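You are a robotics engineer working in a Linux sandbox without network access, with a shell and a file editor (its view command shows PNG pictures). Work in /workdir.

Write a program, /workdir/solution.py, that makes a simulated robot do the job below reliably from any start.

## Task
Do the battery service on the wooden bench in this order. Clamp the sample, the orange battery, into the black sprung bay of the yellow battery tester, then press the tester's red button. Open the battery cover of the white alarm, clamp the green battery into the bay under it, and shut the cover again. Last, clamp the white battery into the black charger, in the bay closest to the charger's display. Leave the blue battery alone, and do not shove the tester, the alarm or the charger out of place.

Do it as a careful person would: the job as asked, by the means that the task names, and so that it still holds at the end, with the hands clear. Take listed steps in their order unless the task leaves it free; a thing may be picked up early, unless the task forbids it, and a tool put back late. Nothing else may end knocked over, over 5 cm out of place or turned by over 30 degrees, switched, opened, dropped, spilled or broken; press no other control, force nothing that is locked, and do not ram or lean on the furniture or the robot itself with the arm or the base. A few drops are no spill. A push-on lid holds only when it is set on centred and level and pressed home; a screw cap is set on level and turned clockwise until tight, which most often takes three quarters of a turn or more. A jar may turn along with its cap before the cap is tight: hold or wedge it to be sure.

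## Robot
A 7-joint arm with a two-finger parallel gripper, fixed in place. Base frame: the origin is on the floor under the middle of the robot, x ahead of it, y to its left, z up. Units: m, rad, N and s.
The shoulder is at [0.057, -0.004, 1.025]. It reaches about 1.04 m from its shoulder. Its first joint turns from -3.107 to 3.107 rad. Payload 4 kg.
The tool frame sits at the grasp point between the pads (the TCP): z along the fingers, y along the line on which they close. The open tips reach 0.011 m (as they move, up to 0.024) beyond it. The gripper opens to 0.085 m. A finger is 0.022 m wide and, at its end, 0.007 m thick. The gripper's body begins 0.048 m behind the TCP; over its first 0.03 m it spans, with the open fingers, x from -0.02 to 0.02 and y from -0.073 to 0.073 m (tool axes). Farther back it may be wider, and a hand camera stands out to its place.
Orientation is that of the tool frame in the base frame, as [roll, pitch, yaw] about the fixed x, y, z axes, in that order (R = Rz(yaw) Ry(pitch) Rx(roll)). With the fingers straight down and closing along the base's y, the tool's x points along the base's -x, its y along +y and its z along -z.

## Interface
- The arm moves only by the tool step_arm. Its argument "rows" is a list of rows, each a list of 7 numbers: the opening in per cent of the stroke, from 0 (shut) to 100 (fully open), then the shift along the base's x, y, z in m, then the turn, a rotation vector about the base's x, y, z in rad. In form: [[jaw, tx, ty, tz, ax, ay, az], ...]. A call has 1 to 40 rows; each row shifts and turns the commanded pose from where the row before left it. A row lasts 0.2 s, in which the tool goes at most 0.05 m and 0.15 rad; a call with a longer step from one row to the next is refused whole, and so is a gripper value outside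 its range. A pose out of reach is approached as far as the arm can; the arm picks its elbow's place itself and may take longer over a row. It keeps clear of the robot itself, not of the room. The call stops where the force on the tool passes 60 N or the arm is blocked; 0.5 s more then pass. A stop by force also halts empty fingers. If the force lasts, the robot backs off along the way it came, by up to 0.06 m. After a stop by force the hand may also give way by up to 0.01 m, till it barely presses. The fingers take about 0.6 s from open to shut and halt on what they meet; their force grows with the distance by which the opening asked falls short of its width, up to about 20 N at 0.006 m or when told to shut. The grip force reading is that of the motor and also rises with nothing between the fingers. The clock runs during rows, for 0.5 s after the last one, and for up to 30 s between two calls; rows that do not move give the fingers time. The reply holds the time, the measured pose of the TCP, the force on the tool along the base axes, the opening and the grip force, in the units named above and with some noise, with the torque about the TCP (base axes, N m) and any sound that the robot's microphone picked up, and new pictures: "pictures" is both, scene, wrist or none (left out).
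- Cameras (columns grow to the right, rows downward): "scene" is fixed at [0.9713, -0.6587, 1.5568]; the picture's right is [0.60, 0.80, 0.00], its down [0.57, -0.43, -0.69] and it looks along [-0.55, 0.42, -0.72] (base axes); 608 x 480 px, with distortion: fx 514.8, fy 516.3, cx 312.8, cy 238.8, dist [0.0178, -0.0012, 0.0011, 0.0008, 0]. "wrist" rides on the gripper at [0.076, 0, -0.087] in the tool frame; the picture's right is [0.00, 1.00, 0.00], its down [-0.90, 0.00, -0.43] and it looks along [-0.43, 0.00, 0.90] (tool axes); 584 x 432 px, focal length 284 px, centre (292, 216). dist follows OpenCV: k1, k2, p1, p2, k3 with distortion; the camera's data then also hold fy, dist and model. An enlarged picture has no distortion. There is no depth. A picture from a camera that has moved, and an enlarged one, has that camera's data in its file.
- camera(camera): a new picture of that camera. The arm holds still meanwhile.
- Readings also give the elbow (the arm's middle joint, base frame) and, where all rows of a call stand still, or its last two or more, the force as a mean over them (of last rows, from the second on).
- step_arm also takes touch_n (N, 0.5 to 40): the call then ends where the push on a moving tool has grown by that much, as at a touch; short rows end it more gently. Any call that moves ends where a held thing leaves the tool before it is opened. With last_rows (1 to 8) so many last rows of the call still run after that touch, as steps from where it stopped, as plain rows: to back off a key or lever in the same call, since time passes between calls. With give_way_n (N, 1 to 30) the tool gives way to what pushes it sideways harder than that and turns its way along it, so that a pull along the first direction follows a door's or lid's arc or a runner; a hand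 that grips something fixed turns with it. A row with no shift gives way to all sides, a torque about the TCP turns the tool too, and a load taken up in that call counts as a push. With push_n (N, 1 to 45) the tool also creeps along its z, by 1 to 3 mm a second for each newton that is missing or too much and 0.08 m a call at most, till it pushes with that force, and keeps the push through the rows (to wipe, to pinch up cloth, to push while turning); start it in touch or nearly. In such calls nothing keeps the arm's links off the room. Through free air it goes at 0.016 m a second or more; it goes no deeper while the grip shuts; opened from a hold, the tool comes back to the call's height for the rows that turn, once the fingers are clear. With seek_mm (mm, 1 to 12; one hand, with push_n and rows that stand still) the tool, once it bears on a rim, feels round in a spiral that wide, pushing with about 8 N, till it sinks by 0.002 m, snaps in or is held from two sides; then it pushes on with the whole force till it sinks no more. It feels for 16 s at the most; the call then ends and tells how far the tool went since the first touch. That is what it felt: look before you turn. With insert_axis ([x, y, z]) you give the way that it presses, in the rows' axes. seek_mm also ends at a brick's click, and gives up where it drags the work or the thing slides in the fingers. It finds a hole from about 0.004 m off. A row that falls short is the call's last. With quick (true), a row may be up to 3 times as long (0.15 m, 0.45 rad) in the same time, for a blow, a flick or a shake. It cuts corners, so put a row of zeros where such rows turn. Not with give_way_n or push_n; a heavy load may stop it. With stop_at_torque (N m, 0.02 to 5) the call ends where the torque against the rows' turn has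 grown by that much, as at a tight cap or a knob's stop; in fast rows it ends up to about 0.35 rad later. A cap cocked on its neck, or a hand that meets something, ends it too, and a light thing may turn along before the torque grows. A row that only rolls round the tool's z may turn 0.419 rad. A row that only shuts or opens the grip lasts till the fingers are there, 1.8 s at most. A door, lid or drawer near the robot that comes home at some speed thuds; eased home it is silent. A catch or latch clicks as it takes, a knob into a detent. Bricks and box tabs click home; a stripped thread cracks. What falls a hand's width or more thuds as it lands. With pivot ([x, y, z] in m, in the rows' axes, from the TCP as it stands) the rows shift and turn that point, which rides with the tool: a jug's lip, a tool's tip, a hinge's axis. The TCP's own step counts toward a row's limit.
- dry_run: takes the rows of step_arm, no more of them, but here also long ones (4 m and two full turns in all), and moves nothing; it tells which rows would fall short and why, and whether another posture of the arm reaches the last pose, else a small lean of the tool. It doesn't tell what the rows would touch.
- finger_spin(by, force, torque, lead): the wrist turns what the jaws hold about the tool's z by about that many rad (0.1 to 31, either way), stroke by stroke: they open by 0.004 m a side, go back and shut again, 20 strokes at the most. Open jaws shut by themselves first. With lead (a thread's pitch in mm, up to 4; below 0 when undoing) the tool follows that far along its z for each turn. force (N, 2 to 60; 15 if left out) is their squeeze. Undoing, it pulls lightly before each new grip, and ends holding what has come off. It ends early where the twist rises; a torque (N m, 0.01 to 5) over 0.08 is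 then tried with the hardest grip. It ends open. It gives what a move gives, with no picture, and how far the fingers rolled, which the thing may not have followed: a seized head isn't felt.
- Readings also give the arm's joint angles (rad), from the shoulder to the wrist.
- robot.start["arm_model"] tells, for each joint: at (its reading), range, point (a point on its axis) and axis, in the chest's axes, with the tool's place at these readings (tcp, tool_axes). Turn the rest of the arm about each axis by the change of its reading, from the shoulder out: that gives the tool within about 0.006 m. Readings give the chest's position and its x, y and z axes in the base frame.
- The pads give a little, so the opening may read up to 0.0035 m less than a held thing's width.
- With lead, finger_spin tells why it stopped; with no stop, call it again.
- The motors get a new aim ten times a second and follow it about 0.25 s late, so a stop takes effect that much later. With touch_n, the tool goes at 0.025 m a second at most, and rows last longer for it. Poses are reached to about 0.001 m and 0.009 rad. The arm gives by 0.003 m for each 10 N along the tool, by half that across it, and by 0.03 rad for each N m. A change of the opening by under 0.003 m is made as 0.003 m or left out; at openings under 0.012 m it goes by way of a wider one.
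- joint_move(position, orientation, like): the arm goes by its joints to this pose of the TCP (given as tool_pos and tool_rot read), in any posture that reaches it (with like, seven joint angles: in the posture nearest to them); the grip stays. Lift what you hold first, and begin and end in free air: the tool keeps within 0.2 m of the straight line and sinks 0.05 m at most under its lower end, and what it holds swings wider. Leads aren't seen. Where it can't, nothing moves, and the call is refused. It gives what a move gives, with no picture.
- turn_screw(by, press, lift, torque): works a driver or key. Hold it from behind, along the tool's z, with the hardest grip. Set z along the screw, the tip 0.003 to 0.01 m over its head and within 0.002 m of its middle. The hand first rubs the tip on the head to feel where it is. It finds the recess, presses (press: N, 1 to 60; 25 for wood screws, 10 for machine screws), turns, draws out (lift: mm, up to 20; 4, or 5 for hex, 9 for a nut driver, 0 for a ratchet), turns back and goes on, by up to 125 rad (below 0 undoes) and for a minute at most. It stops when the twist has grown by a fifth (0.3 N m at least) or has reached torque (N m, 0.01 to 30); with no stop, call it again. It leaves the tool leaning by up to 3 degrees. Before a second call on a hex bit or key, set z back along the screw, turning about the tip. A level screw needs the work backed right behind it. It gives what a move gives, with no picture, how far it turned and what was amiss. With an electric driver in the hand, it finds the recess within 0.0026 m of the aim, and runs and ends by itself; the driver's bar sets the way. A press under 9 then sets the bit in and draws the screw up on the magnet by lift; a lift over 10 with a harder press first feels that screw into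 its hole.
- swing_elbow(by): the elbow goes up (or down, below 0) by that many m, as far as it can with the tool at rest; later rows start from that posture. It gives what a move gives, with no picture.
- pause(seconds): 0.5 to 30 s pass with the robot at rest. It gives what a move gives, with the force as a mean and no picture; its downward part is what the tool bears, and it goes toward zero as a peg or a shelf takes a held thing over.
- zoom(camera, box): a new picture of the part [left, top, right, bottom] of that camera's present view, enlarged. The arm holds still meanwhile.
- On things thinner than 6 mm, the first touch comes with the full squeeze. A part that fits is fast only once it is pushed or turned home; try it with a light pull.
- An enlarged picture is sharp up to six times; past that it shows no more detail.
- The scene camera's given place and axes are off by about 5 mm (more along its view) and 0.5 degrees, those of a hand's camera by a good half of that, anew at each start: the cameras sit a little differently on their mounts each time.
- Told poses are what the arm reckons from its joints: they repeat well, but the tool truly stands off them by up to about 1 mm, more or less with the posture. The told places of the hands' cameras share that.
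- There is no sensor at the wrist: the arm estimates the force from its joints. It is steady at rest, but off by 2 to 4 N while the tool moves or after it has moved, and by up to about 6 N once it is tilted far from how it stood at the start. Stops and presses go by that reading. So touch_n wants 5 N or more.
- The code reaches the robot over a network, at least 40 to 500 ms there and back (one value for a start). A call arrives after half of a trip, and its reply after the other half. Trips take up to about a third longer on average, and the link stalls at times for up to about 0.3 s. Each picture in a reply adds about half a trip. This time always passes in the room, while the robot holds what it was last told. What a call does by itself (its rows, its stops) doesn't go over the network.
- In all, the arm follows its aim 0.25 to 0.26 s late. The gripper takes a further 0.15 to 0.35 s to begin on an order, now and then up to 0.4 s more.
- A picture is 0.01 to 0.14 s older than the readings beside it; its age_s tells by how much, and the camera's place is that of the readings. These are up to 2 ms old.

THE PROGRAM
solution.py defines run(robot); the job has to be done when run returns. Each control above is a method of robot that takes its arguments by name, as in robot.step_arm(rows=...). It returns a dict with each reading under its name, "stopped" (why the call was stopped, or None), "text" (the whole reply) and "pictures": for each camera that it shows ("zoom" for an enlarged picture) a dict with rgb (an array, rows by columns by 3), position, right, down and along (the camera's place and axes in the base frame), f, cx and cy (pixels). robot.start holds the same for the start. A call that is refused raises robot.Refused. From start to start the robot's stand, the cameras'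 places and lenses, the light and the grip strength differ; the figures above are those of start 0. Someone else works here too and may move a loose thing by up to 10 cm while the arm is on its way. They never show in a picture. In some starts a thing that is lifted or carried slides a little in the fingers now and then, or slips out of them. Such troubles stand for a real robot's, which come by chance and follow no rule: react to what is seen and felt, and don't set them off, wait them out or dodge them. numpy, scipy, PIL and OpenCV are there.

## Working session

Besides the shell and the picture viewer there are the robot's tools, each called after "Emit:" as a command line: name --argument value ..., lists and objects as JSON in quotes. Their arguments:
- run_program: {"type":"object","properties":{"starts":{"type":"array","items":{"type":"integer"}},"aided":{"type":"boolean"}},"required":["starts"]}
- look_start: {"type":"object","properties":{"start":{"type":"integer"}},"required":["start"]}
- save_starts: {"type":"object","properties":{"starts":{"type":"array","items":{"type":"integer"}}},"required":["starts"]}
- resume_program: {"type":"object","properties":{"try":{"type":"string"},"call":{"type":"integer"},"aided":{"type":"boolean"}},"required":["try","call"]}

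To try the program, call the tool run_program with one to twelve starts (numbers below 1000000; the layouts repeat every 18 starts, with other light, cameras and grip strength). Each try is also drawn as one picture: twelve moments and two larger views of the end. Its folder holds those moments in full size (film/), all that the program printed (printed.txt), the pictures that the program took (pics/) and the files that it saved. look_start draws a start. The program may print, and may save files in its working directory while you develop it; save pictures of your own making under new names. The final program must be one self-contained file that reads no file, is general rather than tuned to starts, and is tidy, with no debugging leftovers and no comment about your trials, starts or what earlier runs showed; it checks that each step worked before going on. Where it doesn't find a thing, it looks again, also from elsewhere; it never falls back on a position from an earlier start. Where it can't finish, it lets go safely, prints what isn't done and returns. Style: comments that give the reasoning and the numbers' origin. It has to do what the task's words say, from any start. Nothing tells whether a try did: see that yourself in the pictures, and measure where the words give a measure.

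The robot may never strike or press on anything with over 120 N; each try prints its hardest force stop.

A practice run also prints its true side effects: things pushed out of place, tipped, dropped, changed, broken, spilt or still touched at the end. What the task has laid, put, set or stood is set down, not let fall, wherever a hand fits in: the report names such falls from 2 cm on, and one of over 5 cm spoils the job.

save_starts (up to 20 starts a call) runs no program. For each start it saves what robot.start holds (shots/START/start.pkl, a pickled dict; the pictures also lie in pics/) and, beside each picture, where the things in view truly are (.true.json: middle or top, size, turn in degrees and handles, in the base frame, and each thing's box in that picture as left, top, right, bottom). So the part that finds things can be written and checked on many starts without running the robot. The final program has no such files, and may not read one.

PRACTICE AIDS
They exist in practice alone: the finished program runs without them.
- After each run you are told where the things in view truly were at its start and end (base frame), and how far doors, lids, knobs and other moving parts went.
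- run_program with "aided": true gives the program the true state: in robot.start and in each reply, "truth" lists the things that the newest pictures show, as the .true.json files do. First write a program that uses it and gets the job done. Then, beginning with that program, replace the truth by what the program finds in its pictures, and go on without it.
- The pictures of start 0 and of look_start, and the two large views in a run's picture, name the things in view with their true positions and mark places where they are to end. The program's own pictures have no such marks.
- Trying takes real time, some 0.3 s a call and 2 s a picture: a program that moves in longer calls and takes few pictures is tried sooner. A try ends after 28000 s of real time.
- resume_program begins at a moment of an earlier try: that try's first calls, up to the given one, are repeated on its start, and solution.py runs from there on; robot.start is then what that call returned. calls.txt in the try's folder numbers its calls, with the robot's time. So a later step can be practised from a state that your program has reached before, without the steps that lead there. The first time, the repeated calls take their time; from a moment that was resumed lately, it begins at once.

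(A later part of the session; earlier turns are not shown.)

View /tmp/m0.png

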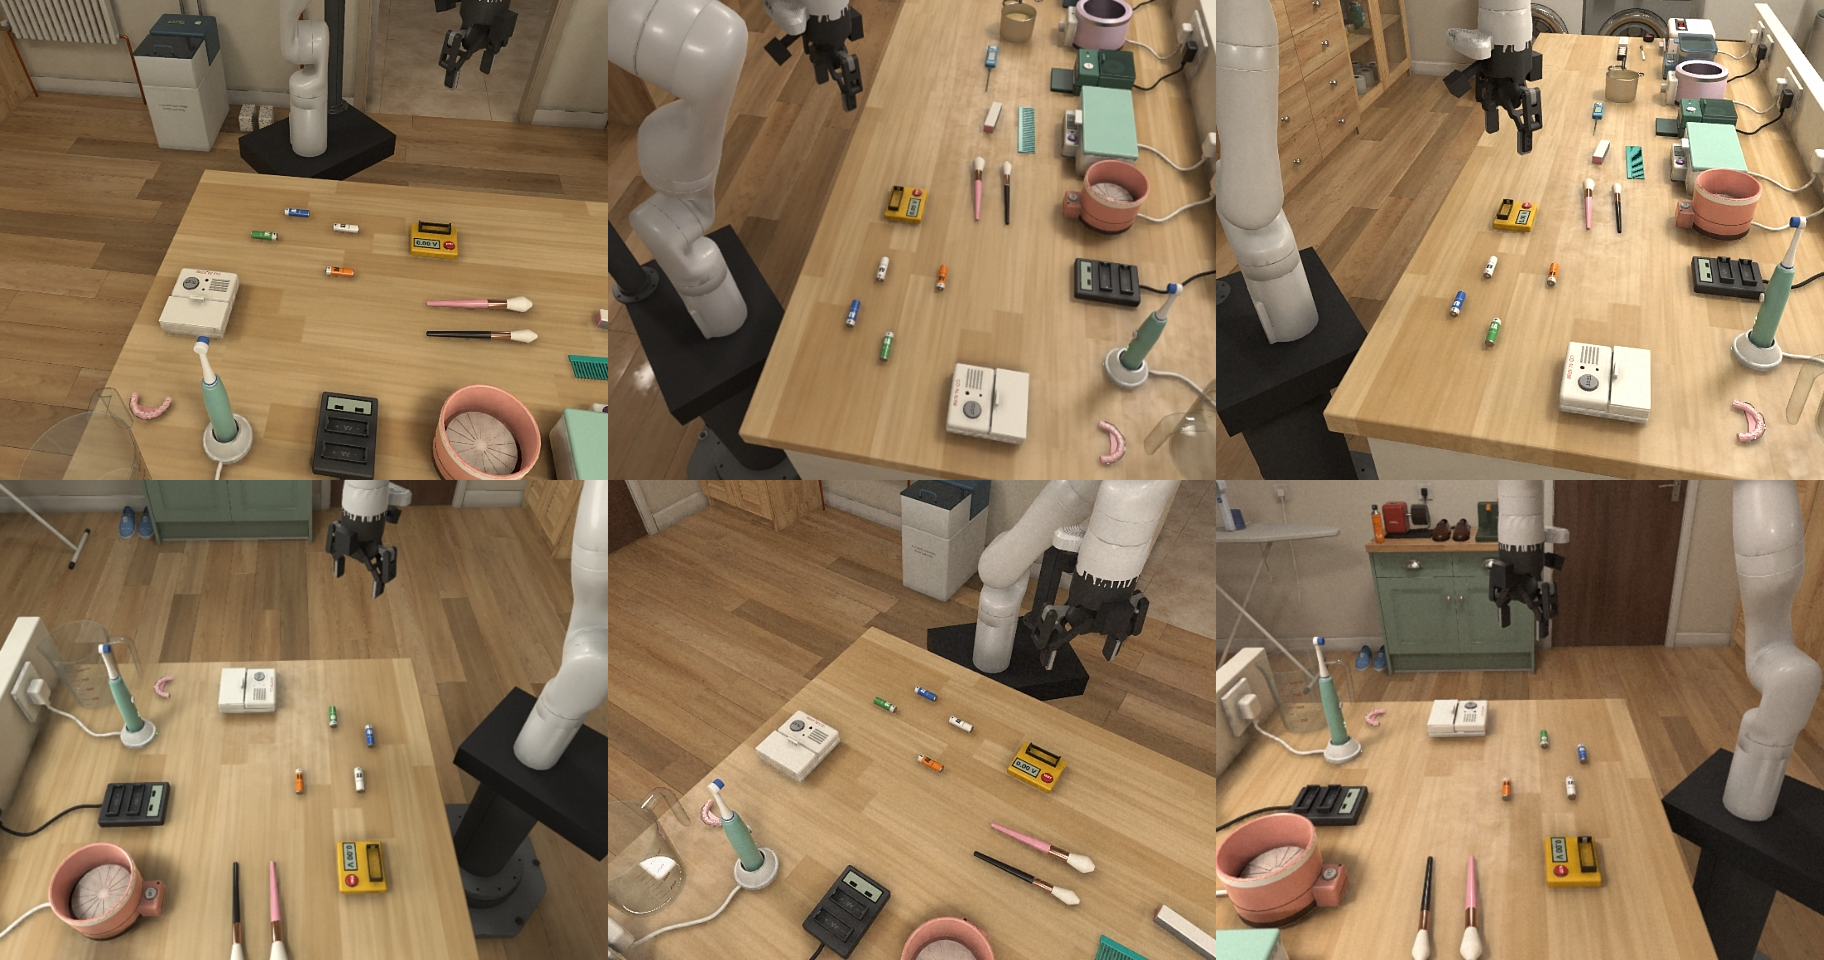

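View /tmp/m1.png

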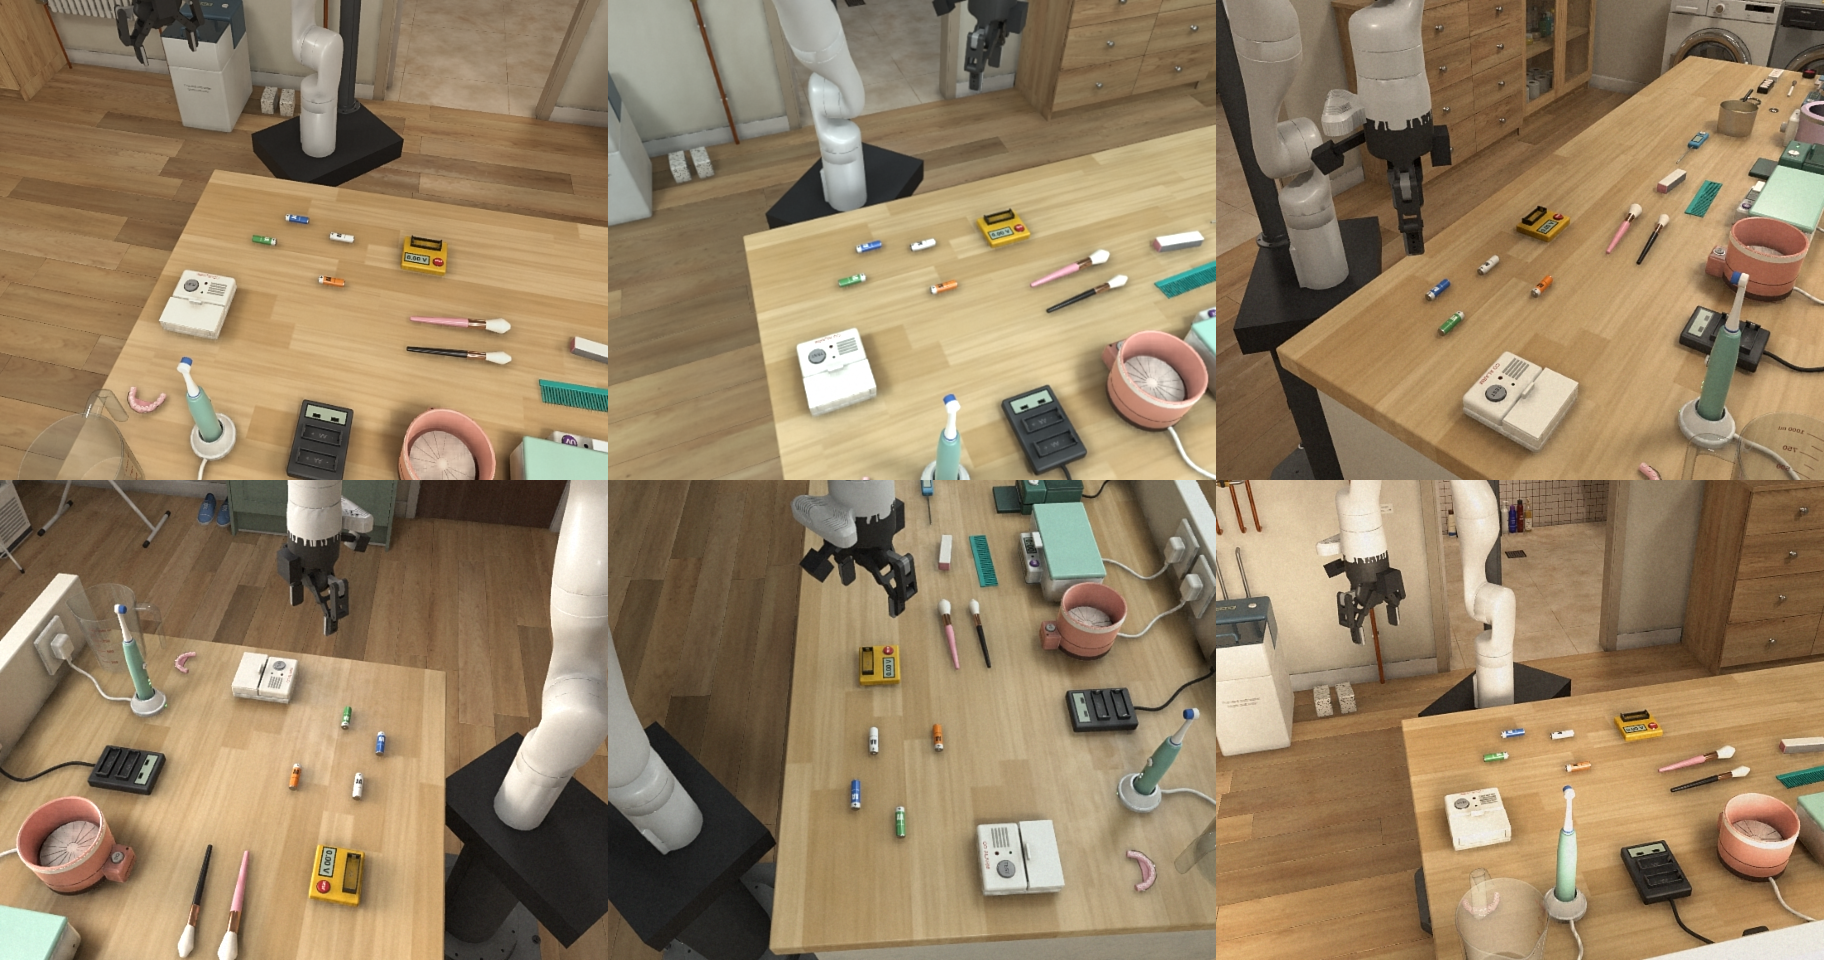

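View /tmp/m2.png

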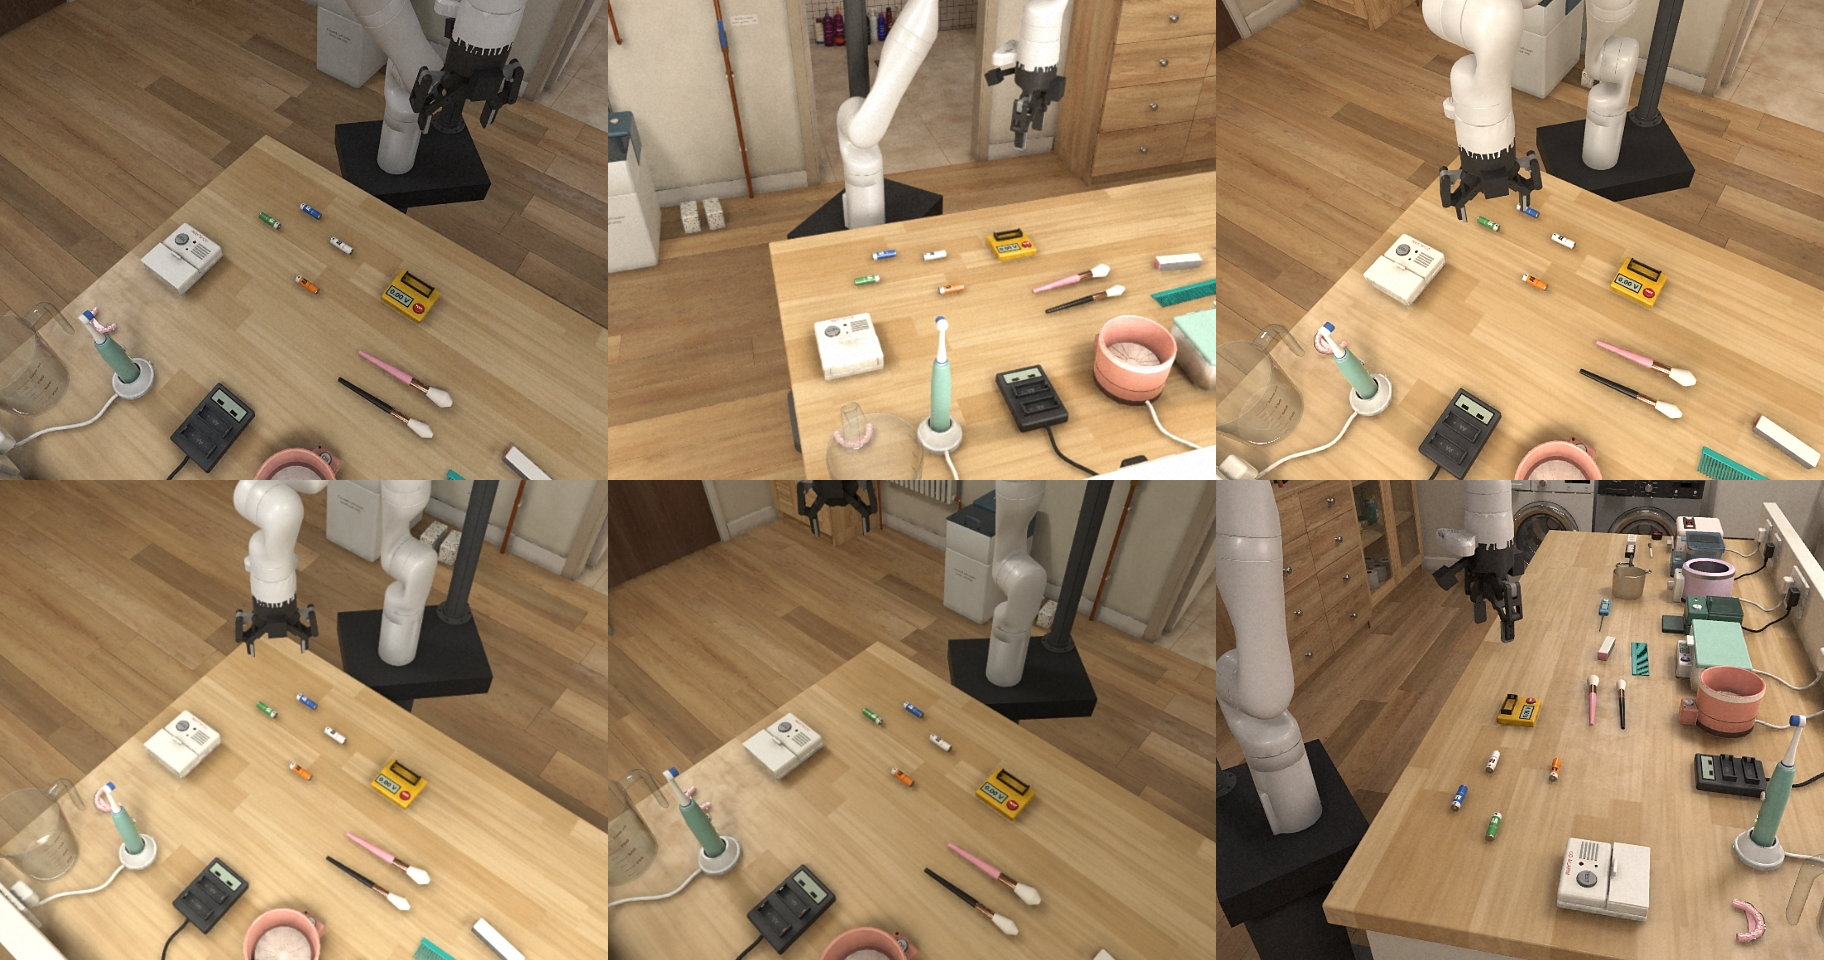

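```bash
cd /workdir; python3 -c "
import json,pickle
for s in range(18):
    t=json.load(open(f'shots/{s}/pics/000_scene.true.json'))['things']
    d=pickle.load(open(f'shots/{s}/start.pkl','rb'))
    print('---',s,d['tool_pos'],d['tool_rot'],d['joint angles'],d['chest position'], d['pictures']['wrist']['f'], d['pictures']['scene']['f'], d['pictures']['scene']['position'])
    for x in sorted(t,key=lambda x:x['name']):
        print('   ',x['name'],x.get('centre',x.get('top')),x.get('yaw'),x.get('size'),x.get('axis',''),x.get('pivot',''),x.get('handles',''))
"
```

```text
--- 0 [0.4552, 0.0661, 1.0925] [3.14, 0.002, 3.14] [-0.613, 0.414, -1.171, 1.445, 0.38, 1.529, 2.599] [0.0001, -0.0, 1.025] 284.2 514.8 [ 0.9713 -0.6587  1.5568]
    alarm battery bay [0.457, -0.521, 0.862] -135.0 [0.052, 0.017]   
    alarm battery cover [0.458, -0.522, 0.882] None None [0.71, 0.71, 0.0] [0.478, -0.542, 0.88] [[0.445, -0.509, 0.889]]
    battery tester [0.567, -0.087, 0.863] 45.0 [0.084, 0.075, 0.027]   
    battery tester bay [0.553, -0.072, 0.866] 45.0 [0.052, 0.017]   
    battery tester test button [0.598, -0.081, 0.868] None None [0.0, 0.0, -1.0]  [[0.598, -0.081, 0.87]]
    blusher brush [0.714, -0.134, 0.863] 50.0 [0.17, 0.029, 0.026]   
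    charger front bay [0.749, -0.446, 0.87] -135.0 [0.052, 0.017]   
    rechargeable battery [0.519, -0.273, 0.857] 135.0 [0.014, 0.014, 0.05]   
    rechargeable battery [0.364, -0.329, 0.857] -45.0 [0.014, 0.014, 0.05]   
    rechargeable battery [0.442, -0.195, 0.857] 135.0 [0.014, 0.014, 0.05]   
    rechargeable battery [0.35, -0.244, 0.857] 135.0 [0.014, 0.014, 0.05]   
--- 1 [0.3761, 0.0192, 1.1239] [3.135, -0.002, 3.137] [1.93, -0.517, 1.222, 1.63, 0.482, 1.684, 2.443] [0.0001, 0.0001, 1.0249] 284.2 535.6 [ 0.0685 -0.6681  1.6538]
    alarm battery bay [0.351, -0.485, 0.862] -135.0 [0.052, 0.017]   
    alarm battery cover [0.352, -0.487, 0.882] None None [0.71, 0.71, 0.0] [0.372, -0.506, 0.88] [[0.339, -0.473, 0.889]]
    battery tester [0.461, -0.051, 0.863] 45.0 [0.084, 0.075, 0.027]   
    battery tester bay [0.447, -0.037, 0.866] 45.0 [0.052, 0.017]   
    battery tester test button [0.492, -0.045, 0.868] None None [0.0, 0.0, -1.0]  [[0.492, -0.045, 0.87]]
    blusher brush [0.608, -0.099, 0.863] 50.0 [0.17, 0.029, 0.026]   
    charger front bay [0.643, -0.41, 0.87] -135.0 [0.052, 0.017]   
    foundation brush [0.651, -0.142, 0.86] 50.0 [0.17, 0.023, 0.02]   
    rechargeable battery [0.413, -0.237, 0.857] 135.0 [0.014, 0.014, 0.05]   
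    rechargeable battery [0.258, -0.293, 0.857] -45.0 [0.014, 0.014, 0.05]   
    rechargeable battery [0.336, -0.159, 0.857] 135.0 [0.014, 0.014, 0.05]   
    rechargeable battery [0.244, -0.209, 0.857] 135.0 [0.014, 0.014, 0.05]   
--- 2 [0.4222, -0.1823, 1.0868] [-3.142, 0.0, -3.141] [0.021, 0.243, 0.644, 1.487, -0.147, 1.459, -2.515] [0.0001, -0.0002, 1.0248] 284.2 546.9 [-1.0000e-03 -8.4020e-01  1.4596e+00]
    alarm battery bay [0.386, -0.521, 0.862] -135.0 [0.052, 0.017]   
    alarm battery cover [0.388, -0.522, 0.882] None None [0.71, 0.71, 0.0] [0.407, -0.542, 0.88] [[0.374, -0.509, 0.889]]
    alarm test button [0.334, -0.5, 0.884] None None [0.0, 0.0, -1.0]  [[0.334, -0.5, 0.886]]
    battery tester [0.497, -0.087, 0.863] 45.0 [0.084, 0.075, 0.027]   
    battery tester bay [0.482, -0.072, 0.866] 45.0 [0.052, 0.017]   
    battery tester test button [0.527, -0.081, 0.868] None None [0.0, 0.0, -1.0]  [[0.527, -0.081, 0.87]]
    blusher brush [0.643, -0.134, 0.863] 50.0 [0.17, 0.029, 0.026]   
    brush washer power button [0.757, -0.284, 0.89] None None [0.0, 0.0, -1.0]  [[0.757, -0.284, 0.892]]
    carbon monoxide alarm [0.366, -0.5, 0.866] -135.0 [0.1, 0.115, 0.032]   
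    charger front bay [0.679, -0.446, 0.87] -135.0 [0.052, 0.017]   
    charger front bay spring [0.697, -0.428, 0.876] None None [0.71, 0.71, 0.0]  
    foundation brush [0.686, -0.177, 0.86] 50.0 [0.17, 0.023, 0.02]   
    rechargeable battery [0.449, -0.273, 0.857] 135.0 [0.014, 0.014, 0.05]   
    rechargeable battery [0.294, -0.329, 0.857] -45.0 [0.014, 0.014, 0.05]   
    rechargeable battery [0.371, -0.195, 0.857] 135.0 [0.014, 0.014, 0.05]   
    rechargeable battery [0.279, -0.244, 0.857] 135.0 [0.014, 0.014, 0.05]   
--- 3 [0.222, -0.4027, 1.0734] [-3.141, 0.0, -3.141] [-1.168, 0.295, 0.033, 1.417, -0.009, 1.429, -1.941] [-0.0, -0.0001, 1.0249] 284.2 500.3 [0.8588 0.0785 1.6381]
    alarm battery bay [0.457, -0.52, 0.862] -135.0 [0.052, 0.017]   
    alarm battery cover [0.458, -0.522, 0.882] None None [0.71, 0.71, 0.0] [0.478, -0.542, 0.88] [[0.445, -0.509, 0.889]]
    alarm test button [0.405, -0.5, 0.884] None None [0.0, 0.0, -1.0]  [[0.405, -0.5, 0.886]]
    battery tester bay [0.553, -0.072, 0.866] 45.0 [0.052, 0.017]   
    battery tester test button [0.598, -0.081, 0.868] None None [0.0, 0.0, -1.0]  [[0.598, -0.081, 0.87]]
    carbon monoxide alarm [0.437, -0.5, 0.866] -135.0 [0.1, 0.115, 0.032]   
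    charger front bay [0.75, -0.445, 0.87] -135.0 [0.052, 0.017]   
    rechargeable battery [0.52, -0.272, 0.857] 135.0 [0.014, 0.014, 0.05]   
    rechargeable battery [0.364, -0.329, 0.857] -45.0 [0.014, 0.014, 0.05]   
    rechargeable battery [0.442, -0.195, 0.857] 135.0 [0.014, 0.014, 0.05]   
    rechargeable battery [0.35, -0.244, 0.857] 135.0 [0.014, 0.014, 0.05]   
--- 4 [0.4581, -0.0377, 1.1221] [-3.141, 0.0, -3.141] [0.84, 0.571, 1.677, 1.412, -0.579, 1.763, -2.409] [-0.0001, -0.0001, 1.025] 284.2 509.9 [ 0.9332 -0.3702  1.6112]
    alarm battery bay [0.351, -0.485, 0.862] -135.0 [0.052, 0.017]   
    alarm battery cover [0.352, -0.487, 0.882] None None [0.71, 0.71, 0.0] [0.372, -0.506, 0.88] [[0.339, -0.473, 0.889]]
    battery tester [0.461, -0.051, 0.863] 45.0 [0.084, 0.075, 0.027]   
    battery tester bay [0.447, -0.037, 0.866] 45.0 [0.052, 0.017]   
    battery tester test button [0.492, -0.045, 0.868] None None [0.0, 0.0, -1.0]  [[0.492, -0.045, 0.87]]
    blusher brush [0.608, -0.099, 0.863] 50.0 [0.17, 0.029, 0.026]   
    charger front bay [0.643, -0.41, 0.87] -135.0 [0.052, 0.017]   
    foundation brush [0.651, -0.142, 0.86] 50.0 [0.17, 0.023, 0.02]   
    nail buffer [0.778, 0.056, 0.861] 37.0 [0.09, 0.024, 0.022]   
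    rechargeable battery [0.413, -0.237, 0.857] 135.0 [0.014, 0.014, 0.05]   
    rechargeable battery [0.258, -0.293, 0.857] -45.0 [0.014, 0.014, 0.05]   
    rechargeable battery [0.336, -0.159, 0.857] 135.0 [0.014, 0.014, 0.05]   
    rechargeable battery [0.244, -0.209, 0.857] 135.0 [0.014, 0.014, 0.05]   
--- 5 [0.3026, -0.375, 1.08] [-3.14, 0.0, 3.141] [-0.712, 0.332, 0.421, 1.368, -0.133, 1.47, -2.018] [0.0001, -0.0, 1.0248] 284.2 507.7 [0.9132 0.2374 1.4148]
    alarm battery bay [0.386, -0.52, 0.862] -135.0 [0.052, 0.017]   
    alarm battery cover [0.388, -0.522, 0.882] None None [0.71, 0.71, 0.0] [0.407, -0.542, 0.88] [[0.374, -0.509, 0.889]]
    alarm test button [0.334, -0.5, 0.884] None None [0.0, 0.0, -1.0]  [[0.334, -0.5, 0.886]]
    battery tester bay [0.482, -0.072, 0.866] 45.0 [0.052, 0.017]   
    battery tester bay spring [0.464, -0.09, 0.872] None None [-0.71, -0.71, 0.0]  
    battery tester test button [0.528, -0.081, 0.868] None None [0.0, 0.0, -1.0]  [[0.528, -0.081, 0.87]]
    carbon monoxide alarm [0.366, -0.5, 0.866] -135.0 [0.1, 0.115, 0.032]   
    charger front bay [0.679, -0.445, 0.87] -135.0 [0.052, 0.017]   
    dental retainer [0.479, -0.649, 0.855] -135.0 [0.064, 0.039, 0.014]   
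    electric toothbrush [0.587, -0.58, 0.937] -135.0 [0.029, 0.029, 0.15]   
    electric toothbrush power button [0.576, -0.569, 0.957] None None [0.71, -0.71, 0.0]  [[0.574, -0.567, 0.957]]
    rechargeable battery [0.449, -0.272, 0.857] 135.0 [0.014, 0.014, 0.05]   
    rechargeable battery [0.294, -0.329, 0.857] -45.0 [0.014, 0.014, 0.05]   
    rechargeable battery [0.371, -0.195, 0.857] 135.0 [0.014, 0.014, 0.05]   
    rechargeable battery [0.279, -0.244, 0.857] 135.0 [0.014, 0.014, 0.05]   
    toothbrush head [0.585, -0.578, 1.05] -135.0 [0.015, 0.02, 0.076]   
--- 6 [0.1096, -0.3598, 1.1525] [-3.141, 0.0, 3.141] [-1.18, 0.113, 0.302, 1.4, -0.033, 1.634, -1.665] [-0.0002, 0.0001, 1.0247] 284.2 496.6 [ 0.9606 -0.5952  1.6235]
    alarm battery bay [0.457, -0.521, 0.862] -135.0 [0.052, 0.017]   
    alarm battery cover [0.458, -0.522, 0.882] None None [0.71, 0.71, 0.0] [0.478, -0.542, 0.88] [[0.445, -0.509, 0.889]]
    alarm test button [0.405, -0.5, 0.884] None None [0.0, 0.0, -1.0]  [[0.405, -0.5, 0.886]]
    battery tester bay [0.553, -0.072, 0.866] 45.0 [0.052, 0.017]   
    battery tester test button [0.598, -0.081, 0.868] None None [0.0, 0.0, -1.0]  [[0.598, -0.081, 0.87]]
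    charger front bay [0.749, -0.446, 0.87] -135.0 [0.052, 0.017]   
    rechargeable battery [0.519, -0.273, 0.857] 135.0 [0.014, 0.014, 0.05]   
    rechargeable battery [0.364, -0.329, 0.857] -45.0 [0.014, 0.014, 0.05]   
    rechargeable battery [0.442, -0.195, 0.857] 135.0 [0.014, 0.014, 0.05]   
    rechargeable battery [0.35, -0.244, 0.857] 135.0 [0.014, 0.014, 0.05]   
--- 7 [0.3768, 0.0033, 1.1476] [3.133, 0.0, 3.138] [1.925, -0.548, 1.18, 1.555, 0.508, 1.78, 2.454] [0.0001, -0.0001, 1.025] 284.2 524.7 [ 0.6306 -0.782   1.5903]
    alarm battery bay [0.351, -0.485, 0.862] -135.0 [0.052, 0.017]   
    alarm battery cover [0.352, -0.487, 0.882] None None [0.71, 0.71, 0.0] [0.372, -0.506, 0.88] [[0.339, -0.473, 0.889]]
    battery tester [0.461, -0.051, 0.863] 45.0 [0.084, 0.075, 0.027]   
    battery tester bay [0.447, -0.037, 0.866] 45.0 [0.052, 0.017]   
    battery tester test button [0.492, -0.045, 0.868] None None [0.0, 0.0, -1.0]  [[0.492, -0.045, 0.87]]
    blusher brush [0.608, -0.099, 0.863] 50.0 [0.17, 0.029, 0.026]   
    charger front bay [0.643, -0.41, 0.87] -135.0 [0.052, 0.017]   
    foundation brush [0.651, -0.142, 0.86] 50.0 [0.17, 0.023, 0.02]   
    rechargeable battery [0.413, -0.237, 0.857] 135.0 [0.014, 0.014, 0.05]   
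    rechargeable battery [0.258, -0.293, 0.857] -45.0 [0.014, 0.014, 0.05]   
    rechargeable battery [0.336, -0.159, 0.857] 135.0 [0.014, 0.014, 0.05]   
    rechargeable battery [0.244, -0.209, 0.857] 135.0 [0.014, 0.014, 0.05]   
--- 8 [0.2573, -0.3811, 1.0704] [3.142, 0.0, -3.141] [-1.082, 0.284, 0.019, 1.442, -0.005, 1.415, -2.04] [-0.0, 0.0001, 1.025] 284.2 556.6 [ 0.2704 -0.9784  1.4348]
    alarm battery bay [0.386, -0.521, 0.862] -135.0 [0.052, 0.017]   
    alarm battery cover [0.388, -0.522, 0.882] None None [0.71, 0.71, 0.0] [0.407, -0.542, 0.88] [[0.374, -0.509, 0.889]]
    alarm test button [0.334, -0.5, 0.884] None None [0.0, 0.0, -1.0]  [[0.334, -0.5, 0.886]]
    battery tester [0.497, -0.087, 0.863] 45.0 [0.084, 0.075, 0.027]   
    battery tester bay [0.482, -0.072, 0.866] 45.0 [0.052, 0.017]   
    battery tester test button [0.527, -0.081, 0.868] None None [0.0, 0.0, -1.0]  [[0.527, -0.081, 0.87]]
    carbon monoxide alarm [0.366, -0.5, 0.866] -135.0 [0.1, 0.115, 0.032]   
    dental retainer [0.479, -0.649, 0.855] -135.0 [0.064, 0.039, 0.014]   
    electric toothbrush [0.587, -0.58, 0.937] -135.0 [0.029, 0.029, 0.15]   
    electric toothbrush power button [0.576, -0.569, 0.957] None None [0.71, -0.71, 0.0]  [[0.574, -0.567, 0.957]]
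    rechargeable battery [0.449, -0.273, 0.857] 135.0 [0.014, 0.014, 0.05]   
    rechargeable battery [0.294, -0.329, 0.857] -45.0 [0.014, 0.014, 0.05]   
    rechargeable battery [0.371, -0.195, 0.857] 135.0 [0.014, 0.014, 0.05]   
    rechargeable battery [0.279, -0.244, 0.857] 135.0 [0.014, 0.014, 0.05]   
    toothbrush charger [0.587, -0.58, 0.866] -135.0 [0.068, 0.068, 0.032]   
    toothbrush head [0.585, -0.578, 1.05] -135.0 [0.015, 0.02, 0.076]   
--- 9 [0.303, -0.3457, 1.0921] [-3.142, 0.0, -3.141] [-0.902, 0.262, 0.08, 1.401, -0.021, 1.478, -2.161] [-0.0001, -0.0, 1.0248] 284.2 528.7 [0.7004 0.2107 1.6176]
    alarm battery bay [0.351, -0.485, 0.862] -135.0 [0.052, 0.017]   
    alarm battery cover [0.352, -0.487, 0.882] None None [0.71, 0.71, 0.0] [0.372, -0.506, 0.88] [[0.339, -0.473, 0.889]]
    alarm test button [0.299, -0.465, 0.884] None None [0.0, 0.0, -1.0]  [[0.299, -0.465, 0.886]]
    battery tester bay [0.447, -0.037, 0.866] 45.0 [0.052, 0.017]   
    battery tester test button [0.492, -0.045, 0.868] None None [0.0, 0.0, -1.0]  [[0.492, -0.045, 0.87]]
    carbon monoxide alarm [0.331, -0.465, 0.866] -135.0 [0.1, 0.115, 0.032]   
    charger front bay [0.643, -0.41, 0.87] -135.0 [0.052, 0.017]   
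    dental retainer [0.444, -0.614, 0.855] -135.0 [0.064, 0.039, 0.014]   
    electric toothbrush [0.552, -0.544, 0.937] -135.0 [0.029, 0.029, 0.15]   
    electric toothbrush power button [0.54, -0.533, 0.957] None None [0.71, -0.71, 0.0]  [[0.539, -0.532, 0.957]]
    rechargeable battery [0.413, -0.237, 0.857] 135.0 [0.014, 0.014, 0.05]   
    rechargeable battery [0.258, -0.293, 0.857] -45.0 [0.014, 0.014, 0.05]   
    rechargeable battery [0.336, -0.159, 0.857] 135.0 [0.014, 0.014, 0.05]   
    rechargeable battery [0.244, -0.209, 0.857] 135.0 [0.014, 0.014, 0.05]   
    toothbrush charger [0.552, -0.544, 0.866] -135.0 [0.068, 0.068, 0.032]   
    toothbrush head [0.55, -0.543, 1.05] -135.0 [0.015, 0.02, 0.076]   
--- 10 [0.4315, -0.1588, 1.1349] [3.142, 0.0, -3.142] [-0.016, 0.222, 0.522, 1.344, -0.11, 1.604, -2.62] [0.0002, 0.0001, 1.0249] 284.2 572.5 [ 0.0468 -0.5881  1.6881]
    alarm battery bay [0.386, -0.521, 0.862] -135.0 [0.052, 0.017]   
    alarm battery cover [0.388, -0.522, 0.882] None None [0.71, 0.71, 0.0] [0.407, -0.542, 0.88] [[0.374, -0.509, 0.889]]
    alarm test button [0.334, -0.5, 0.884] None None [0.0, 0.0, -1.0]  [[0.334, -0.5, 0.886]]
    battery tester [0.497, -0.087, 0.863] 45.0 [0.084, 0.075, 0.027]   
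    battery tester bay [0.482, -0.072, 0.866] 45.0 [0.052, 0.017]   
    battery tester test button [0.527, -0.081, 0.868] None None [0.0, 0.0, -1.0]  [[0.527, -0.081, 0.87]]
    blusher brush [0.643, -0.134, 0.863] 50.0 [0.17, 0.029, 0.026]   
    brush washer power button [0.757, -0.284, 0.89] None None [0.0, 0.0, -1.0]  [[0.757, -0.284, 0.892]]
    carbon monoxide alarm [0.366, -0.5, 0.866] -135.0 [0.1, 0.115, 0.032]   
    charger front bay [0.679, -0.446, 0.87] -135.0 [0.052, 0.017]   
    foundation brush [0.686, -0.177, 0.86] 50.0 [0.17, 0.023, 0.02]   
    rechargeable battery [0.449, -0.273, 0.857] 135.0 [0.014, 0.014, 0.05]   
    rechargeable battery [0.294, -0.329, 0.857] -45.0 [0.014, 0.014, 0.05]   
    rechargeable battery [0.371, -0.195, 0.857] 135.0 [0.014, 0.014, 0.05]   
    rechargeable battery [0.279, -0.244, 0.857] 135.0 [0.014, 0.014, 0.05]   
--- 11 [0.0598, -0.3718, 1.1245] [3.142, 0.001, -3.141] [-1.559, 0.136, 0.023, 1.457, -0.003, 1.546, -1.56] [0.0001, -0.0001, 1.0247] 284.2 654.2 [ 0.8517 -1.1451  1.6698]
    alarm battery bay [0.351, -0.485, 0.862] -135.0 [0.052, 0.017]   
    alarm battery cover [0.352, -0.487, 0.882] None None [0.71, 0.71, 0.0] [0.372, -0.506, 0.88] [[0.339, -0.473, 0.889]]
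    alarm test button [0.299, -0.465, 0.884] None None [0.0, 0.0, -1.0]  [[0.299, -0.465, 0.886]]
    battery tester bay [0.447, -0.037, 0.866] 45.0 [0.052, 0.017]   
    battery tester test button [0.492, -0.045, 0.868] None None [0.0, 0.0, -1.0]  [[0.492, -0.045, 0.87]]
    carbon monoxide alarm [0.33, -0.465, 0.866] -135.0 [0.1, 0.115, 0.032]   
    charger front bay [0.643, -0.41, 0.87] -135.0 [0.052, 0.017]   
    rechargeable battery [0.413, -0.237, 0.857] 135.0 [0.014, 0.014, 0.05]   
    rechargeable battery [0.258, -0.293, 0.857] -45.0 [0.014, 0.014, 0.05]   
    rechargeable battery [0.336, -0.159, 0.857] 135.0 [0.014, 0.014, 0.05]   
    rechargeable battery [0.244, -0.209, 0.857] 135.0 [0.014, 0.014, 0.05]   
--- 12 [0.3743, -0.0405, 1.1634] [3.142, 0.0, 3.141] [1.843, -0.579, 1.141, 1.501, 0.546, 1.861, 2.541] [0.0002, 0.0, 1.0248] 284.2 501.7 [ 0.9043 -0.3216  1.6776]
    alarm battery bay [0.386, -0.521, 0.862] -135.0 [0.052, 0.017]   
    alarm battery cover [0.388, -0.522, 0.882] None None [0.71, 0.71, 0.0] [0.407, -0.542, 0.88] [[0.374, -0.509, 0.889]]
    battery tester [0.497, -0.087, 0.863] 45.0 [0.084, 0.075, 0.027]   
    battery tester bay [0.482, -0.072, 0.866] 45.0 [0.052, 0.017]   
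    battery tester test button [0.527, -0.081, 0.868] None None [0.0, 0.0, -1.0]  [[0.527, -0.081, 0.87]]
    blusher brush [0.643, -0.134, 0.863] 50.0 [0.17, 0.029, 0.026]   
    charger front bay [0.679, -0.446, 0.87] -135.0 [0.052, 0.017]   
    rechargeable battery [0.449, -0.273, 0.857] 135.0 [0.014, 0.014, 0.05]   
    rechargeable battery [0.294, -0.329, 0.857] -45.0 [0.014, 0.014, 0.05]   
    rechargeable battery [0.371, -0.195, 0.857] 135.0 [0.014, 0.014, 0.05]   
    rechargeable battery [0.279, -0.244, 0.857] 135.0 [0.014, 0.014, 0.05]   
--- 13 [0.4596, -0.0089, 1.0978] [3.142, 0.0, -3.141] [0.925, 0.599, 1.684, 1.485, -0.602, 1.705, -2.449] [-0.0, 0.0001, 1.0248] 284.2 654.2 [ 0.83   -1.1047  1.6774]
    alarm battery bay [0.351, -0.485, 0.862] -135.0 [0.052, 0.017]   
    alarm battery cover [0.352, -0.487, 0.882] None None [0.71, 0.71, 0.0] [0.372, -0.506, 0.88] [[0.339, -0.473, 0.889]]
    battery tester [0.461, -0.051, 0.863] 45.0 [0.084, 0.075, 0.027]   
    battery tester bay [0.447, -0.037, 0.866] 45.0 [0.052, 0.017]   
    battery tester test button [0.492, -0.045, 0.868] None None [0.0, 0.0, -1.0]  [[0.492, -0.045, 0.87]]
    blusher brush [0.608, -0.099, 0.863] 50.0 [0.17, 0.029, 0.026]   
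    charger front bay [0.643, -0.41, 0.87] -135.0 [0.052, 0.017]   
    comb [0.82, -0.014, 0.852] 48.0 [0.16, 0.038, 0.004]   
    foundation brush [0.651, -0.142, 0.86] 50.0 [0.17, 0.023, 0.02]   
    nail buffer [0.778, 0.056, 0.861] 37.0 [0.09, 0.024, 0.022]   
    rechargeable battery [0.413, -0.237, 0.857] 135.0 [0.014, 0.014, 0.05]   
    rechargeable battery [0.258, -0.293, 0.857] -45.0 [0.014, 0.014, 0.05]   
    rechargeable battery [0.336, -0.159, 0.857] 135.0 [0.014, 0.014, 0.05]   
    rechargeable battery [0.244, -0.209, 0.857] 135.0 [0.014, 0.014, 0.05]   
--- 14 [0.4297, -0.3336, 1.0664] [-3.138, 0.002, -3.142] [-0.515, 0.459, 0.377, 1.216, -0.164, 1.491, -2.272] [0.0, 0.0, 1.0248] 284.2 498.3 [ 0.9217 -0.3978  1.6552]
    alarm battery bay [0.386, -0.521, 0.862] -135.0 [0.052, 0.017]   
    alarm battery cover [0.388, -0.522, 0.882] None None [0.71, 0.71, 0.0] [0.407, -0.542, 0.88] [[0.374, -0.509, 0.889]]
    alarm test button [0.334, -0.5, 0.884] None None [0.0, 0.0, -1.0]  [[0.334, -0.5, 0.886]]
    battery charger [0.682, -0.449, 0.865] -135.0 [0.08, 0.11, 0.031]   
    battery tester [0.497, -0.087, 0.863] 45.0 [0.084, 0.075, 0.027]   
    battery tester bay [0.482, -0.072, 0.866] 45.0 [0.052, 0.017]   
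    battery tester test button [0.527, -0.081, 0.868] None None [0.0, 0.0, -1.0]  [[0.527, -0.081, 0.87]]
    carbon monoxide alarm [0.366, -0.5, 0.866] -135.0 [0.1, 0.115, 0.032]   
    charger front bay [0.679, -0.446, 0.87] -135.0 [0.052, 0.017]   
    electric toothbrush [0.587, -0.58, 0.937] -135.0 [0.029, 0.029, 0.15]   
    electric toothbrush power button [0.576, -0.569, 0.957] None None [0.71, -0.71, 0.0]  [[0.574, -0.567, 0.957]]
    rechargeable battery [0.449, -0.273, 0.857] 135.0 [0.014, 0.014, 0.05]   
    rechargeable battery [0.294, -0.329, 0.857] -45.0 [0.014, 0.014, 0.05]   
    rechargeable battery [0.371, -0.195, 0.857] 135.0 [0.014, 0.014, 0.05]   
    rechargeable battery [0.279, -0.244, 0.857] 135.0 [0.014, 0.014, 0.05]   
    toothbrush head [0.585, -0.578, 1.05] -135.0 [0.015, 0.02, 0.076]   
--- 15 [0.3056, -0.2987, 1.0603] [3.142, 0.0, 3.141] [-0.883, 0.19, 0.005, 1.599, -0.002, 1.351, -2.255] [0.0, -0.0001, 1.0248] 284.2 654.2 [ 1.115  -0.3192  1.9575]
    alarm battery bay [0.386, -0.521, 0.862] -135.0 [0.052, 0.017]   
    alarm battery cover [0.388, -0.522, 0.882] None None [0.71, 0.71, 0.0] [0.407, -0.542, 0.88] [[0.374, -0.509, 0.889]]
    alarm test button [0.334, -0.5, 0.884] None None [0.0, 0.0, -1.0]  [[0.334, -0.5, 0.886]]
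    battery tester [0.497, -0.087, 0.863] 45.0 [0.084, 0.075, 0.027]   
    battery tester bay [0.482, -0.072, 0.866] 45.0 [0.052, 0.017]   
    battery tester test button [0.527, -0.081, 0.868] None None [0.0, 0.0, -1.0]  [[0.527, -0.081, 0.87]]
    carbon monoxide alarm [0.366, -0.5, 0.866] -135.0 [0.1, 0.115, 0.032]   
    charger front bay [0.679, -0.446, 0.87] -135.0 [0.052, 0.017]   
    dental retainer [0.479, -0.649, 0.855] -135.0 [0.064, 0.039, 0.014]   
    electric toothbrush [0.587, -0.58, 0.937] -135.0 [0.029, 0.029, 0.15]   
    rechargeable battery [0.449, -0.273, 0.857] 135.0 [0.014, 0.014, 0.05]   
    rechargeable battery [0.294, -0.329, 0.857] -45.0 [0.014, 0.014, 0.05]   
    rechargeable battery [0.371, -0.195, 0.857] 135.0 [0.014, 0.014, 0.05]   
    rechargeable battery [0.279, -0.244, 0.857] 135.0 [0.014, 0.014, 0.05]   
    toothbrush charger [0.587, -0.58, 0.866] -135.0 [0.068, 0.068, 0.032]   
    toothbrush head [0.585, -0.578, 1.05] -135.0 [0.015, 0.02, 0.076]   
--- 16 [0.0618, -0.3711, 1.1477] [-3.141, 0.0, 3.141] [-1.189, 0.134, 0.457, 1.398, -0.059, 1.623, -1.503] [-0.0002, -0.0001, 1.0248] 284.2 491.8 [ 0.9835 -0.2746  1.6133]
    alarm battery bay [0.386, -0.521, 0.862] -135.0 [0.052, 0.017]   
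    alarm battery cover [0.388, -0.522, 0.882] None None [0.71, 0.71, 0.0] [0.407, -0.542, 0.88] [[0.374, -0.509, 0.889]]
    alarm test button [0.334, -0.5, 0.884] None None [0.0, 0.0, -1.0]  [[0.334, -0.5, 0.886]]
    battery tester bay [0.482, -0.072, 0.866] 45.0 [0.052, 0.017]   
    battery tester test button [0.527, -0.081, 0.868] None None [0.0, 0.0, -1.0]  [[0.527, -0.081, 0.87]]
    carbon monoxide alarm [0.366, -0.5, 0.866] -135.0 [0.1, 0.115, 0.032]   
    charger front bay [0.679, -0.446, 0.87] -135.0 [0.052, 0.017]   
    rechargeable battery [0.449, -0.273, 0.857] 135.0 [0.014, 0.014, 0.05]   
    rechargeable battery [0.294, -0.329, 0.857] -45.0 [0.014, 0.014, 0.05]   
    rechargeable battery [0.371, -0.195, 0.857] 135.0 [0.014, 0.014, 0.05]   
    rechargeable battery [0.279, -0.244, 0.857] 135.0 [0.014, 0.014, 0.05]   
--- 17 [0.4341, -0.1064, 1.0652] [-3.141, 0.002, 3.142] [0.311, 0.218, 0.745, 1.599, -0.15, 1.382, -2.69] [0.0001, 0.0, 1.0247] 284.2 547.4 [ 0.0135 -0.854   1.4552]
    alarm battery bay [0.386, -0.52, 0.862] -135.0 [0.052, 0.017]   
    alarm battery cover [0.388, -0.522, 0.882] None None [0.71, 0.71, 0.0] [0.407, -0.542, 0.88] [[0.374, -0.509, 0.889]]
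    alarm test button [0.334, -0.5, 0.884] None None [0.0, 0.0, -1.0]  [[0.334, -0.5, 0.886]]
    battery tester [0.497, -0.087, 0.863] 45.0 [0.084, 0.075, 0.027]   
    battery tester bay [0.482, -0.072, 0.866] 45.0 [0.052, 0.017]   
    battery tester test button [0.528, -0.081, 0.868] None None [0.0, 0.0, -1.0]  [[0.528, -0.081, 0.87]]
    blusher brush [0.643, -0.134, 0.863] 50.0 [0.17, 0.029, 0.026]   
    brush washer power button [0.757, -0.284, 0.89] None None [0.0, 0.0, -1.0]  [[0.757, -0.284, 0.892]]
    carbon monoxide alarm [0.366, -0.5, 0.866] -135.0 [0.1, 0.115, 0.032]   
    charger front bay [0.679, -0.445, 0.87] -135.0 [0.052, 0.017]   
    foundation brush [0.686, -0.177, 0.86] 50.0 [0.17, 0.023, 0.02]   
    nail buffer [0.813, 0.021, 0.861] 37.0 [0.09, 0.024, 0.022]   
    rechargeable battery [0.449, -0.272, 0.857] 135.0 [0.014, 0.014, 0.05]   
    rechargeable battery [0.294, -0.329, 0.857] -45.0 [0.014, 0.014, 0.05]   
    rechargeable battery [0.371, -0.195, 0.857] 135.0 [0.014, 0.014, 0.05]   
    rechargeable battery [0.279, -0.244, 0.857] 135.0 [0.014, 0.014, 0.05]   
```

```bash
mkdir -p /workdir/dev; cd /workdir; cat > dev/lib0.py <<'EOF'
import numpy as np, cv2, json, pickle
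from scipy.spatial.transform import Rotation as Rot

def tool_R(yaw, pitch=0.0, roll=0.0):
    """tool x along heading yaw, z down; pitch about tool y, roll about tool x"""
    c, s = np.cos(yaw), np.sin(yaw)
    R = np.array([[c, s, 0], [s, -c, 0], [0, 0, -1.0]])
    return R @ Rot.from_rotvec([0, pitch, 0]).as_matrix() @ Rot.from_rotvec([roll, 0, 0]).as_matrix()

class Arm:
    def __init__(s, robot):
        s.r = robot; s.last = robot.start; s.jaw = min(100, s.last['gripper_width']/0.085*100)
    @property
    def p(s): return np.array(s.last['tool_pos'], float)
    @property
    def R(s): return Rot.from_euler('xyz', s.last['tool_rot']).as_matrix()
    def step(s, rows, **k):
        s.last = s.r.step_arm(rows=[[float(v) for v in r] for r in rows], **k)
        return s.last
    def rows_to(s, p, R, dl=0.04, da=0.13):
        d = np.array(p) - s.p
        rv = Rot.from_matrix(R @ s.R.T).as_rotvec()
        n = int(max(1, np.ceil(np.linalg.norm(d)/dl), np.ceil(np.linalg.norm(rv)/da)))
        return [[s.jaw, *(d/n), *(rv/n)]]*n
    def go(s, p, R=None, jaw=None, dl=0.04, da=0.13, **k):
        if jaw is not None: s.jaw = jaw
        R = s.R if R is None else R
        rows = s.rows_to(p, R, dl, da)
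        while rows:
            s.step(rows[:40], **k); rows = rows[40:]
            if s.last['stopped']: break
        return s.last
    def show(s, tag=''):
        l = s.last
        print(tag, 't', l['clock'], 'p', l['tool_pos'], 'r', l['tool_rot'], 'F', l['force'], 'T', l['torque'], 'w', l['gripper_width'], 'ff', l['finger_force'], 'q', l['joint angles'], 'stop', l['stopped'])
EOF
cat dev/lib0.py > solution.py; cat >> solution.py <<'EOF'

def run(robot):
    a = Arm(robot)
    T = {t['name']: t for t in robot.start['truth']} if isinstance(robot.start['truth'], list) else robot.start['truth']
    print(robot.start['truth'])
    def look(target, yaw, dist, pitch=0.0, zoom=(146,108,438,324)):
        R = tool_R(np.radians(yaw), np.radians(pitch))
        along = R @ np.array([-0.43, 0, 0.903])
        cam = np.array(target) - along*dist
        p = cam - R @ np.array([0.076, 0, -0.087])
        a.go(p, R); a.show('look')
        print(a.last['text'])
        r = robot.camera(camera='wrist')
        r = robot.zoom(camera='wrist', box=list(zoom))
        print(r['text']); print({k:(v if k!='rgb' else v.shape) for k,v in r['pictures']['zoom'].items()})
    a.go(a.p + [0,0,0.02])
    look([0.567,-0.087,0.87], 225, 0.19)
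    look([0.567,-0.087,0.87], 135, 0.19)
    look([0.519,-0.273,0.857], 135, 0.19, zoom=(219,162,365,270))
    look([0.442,-0.195,0.857], 135, 0.19, zoom=(219,162,365,270))
    look([0.364,-0.329,0.857], 135, 0.19, zoom=(219,162,365,270))
    look([0.437,-0.5,0.88], 135, 0.21)
    look([0.437,-0.5,0.88], 225, 0.21)
    a.go(a.p + [0,0,0.1])
    look([0.749,-0.446,0.87], 135, 0.21)
    a.go(a.p + [0,0,0.1])
EOF
```

```text
(no output)
```

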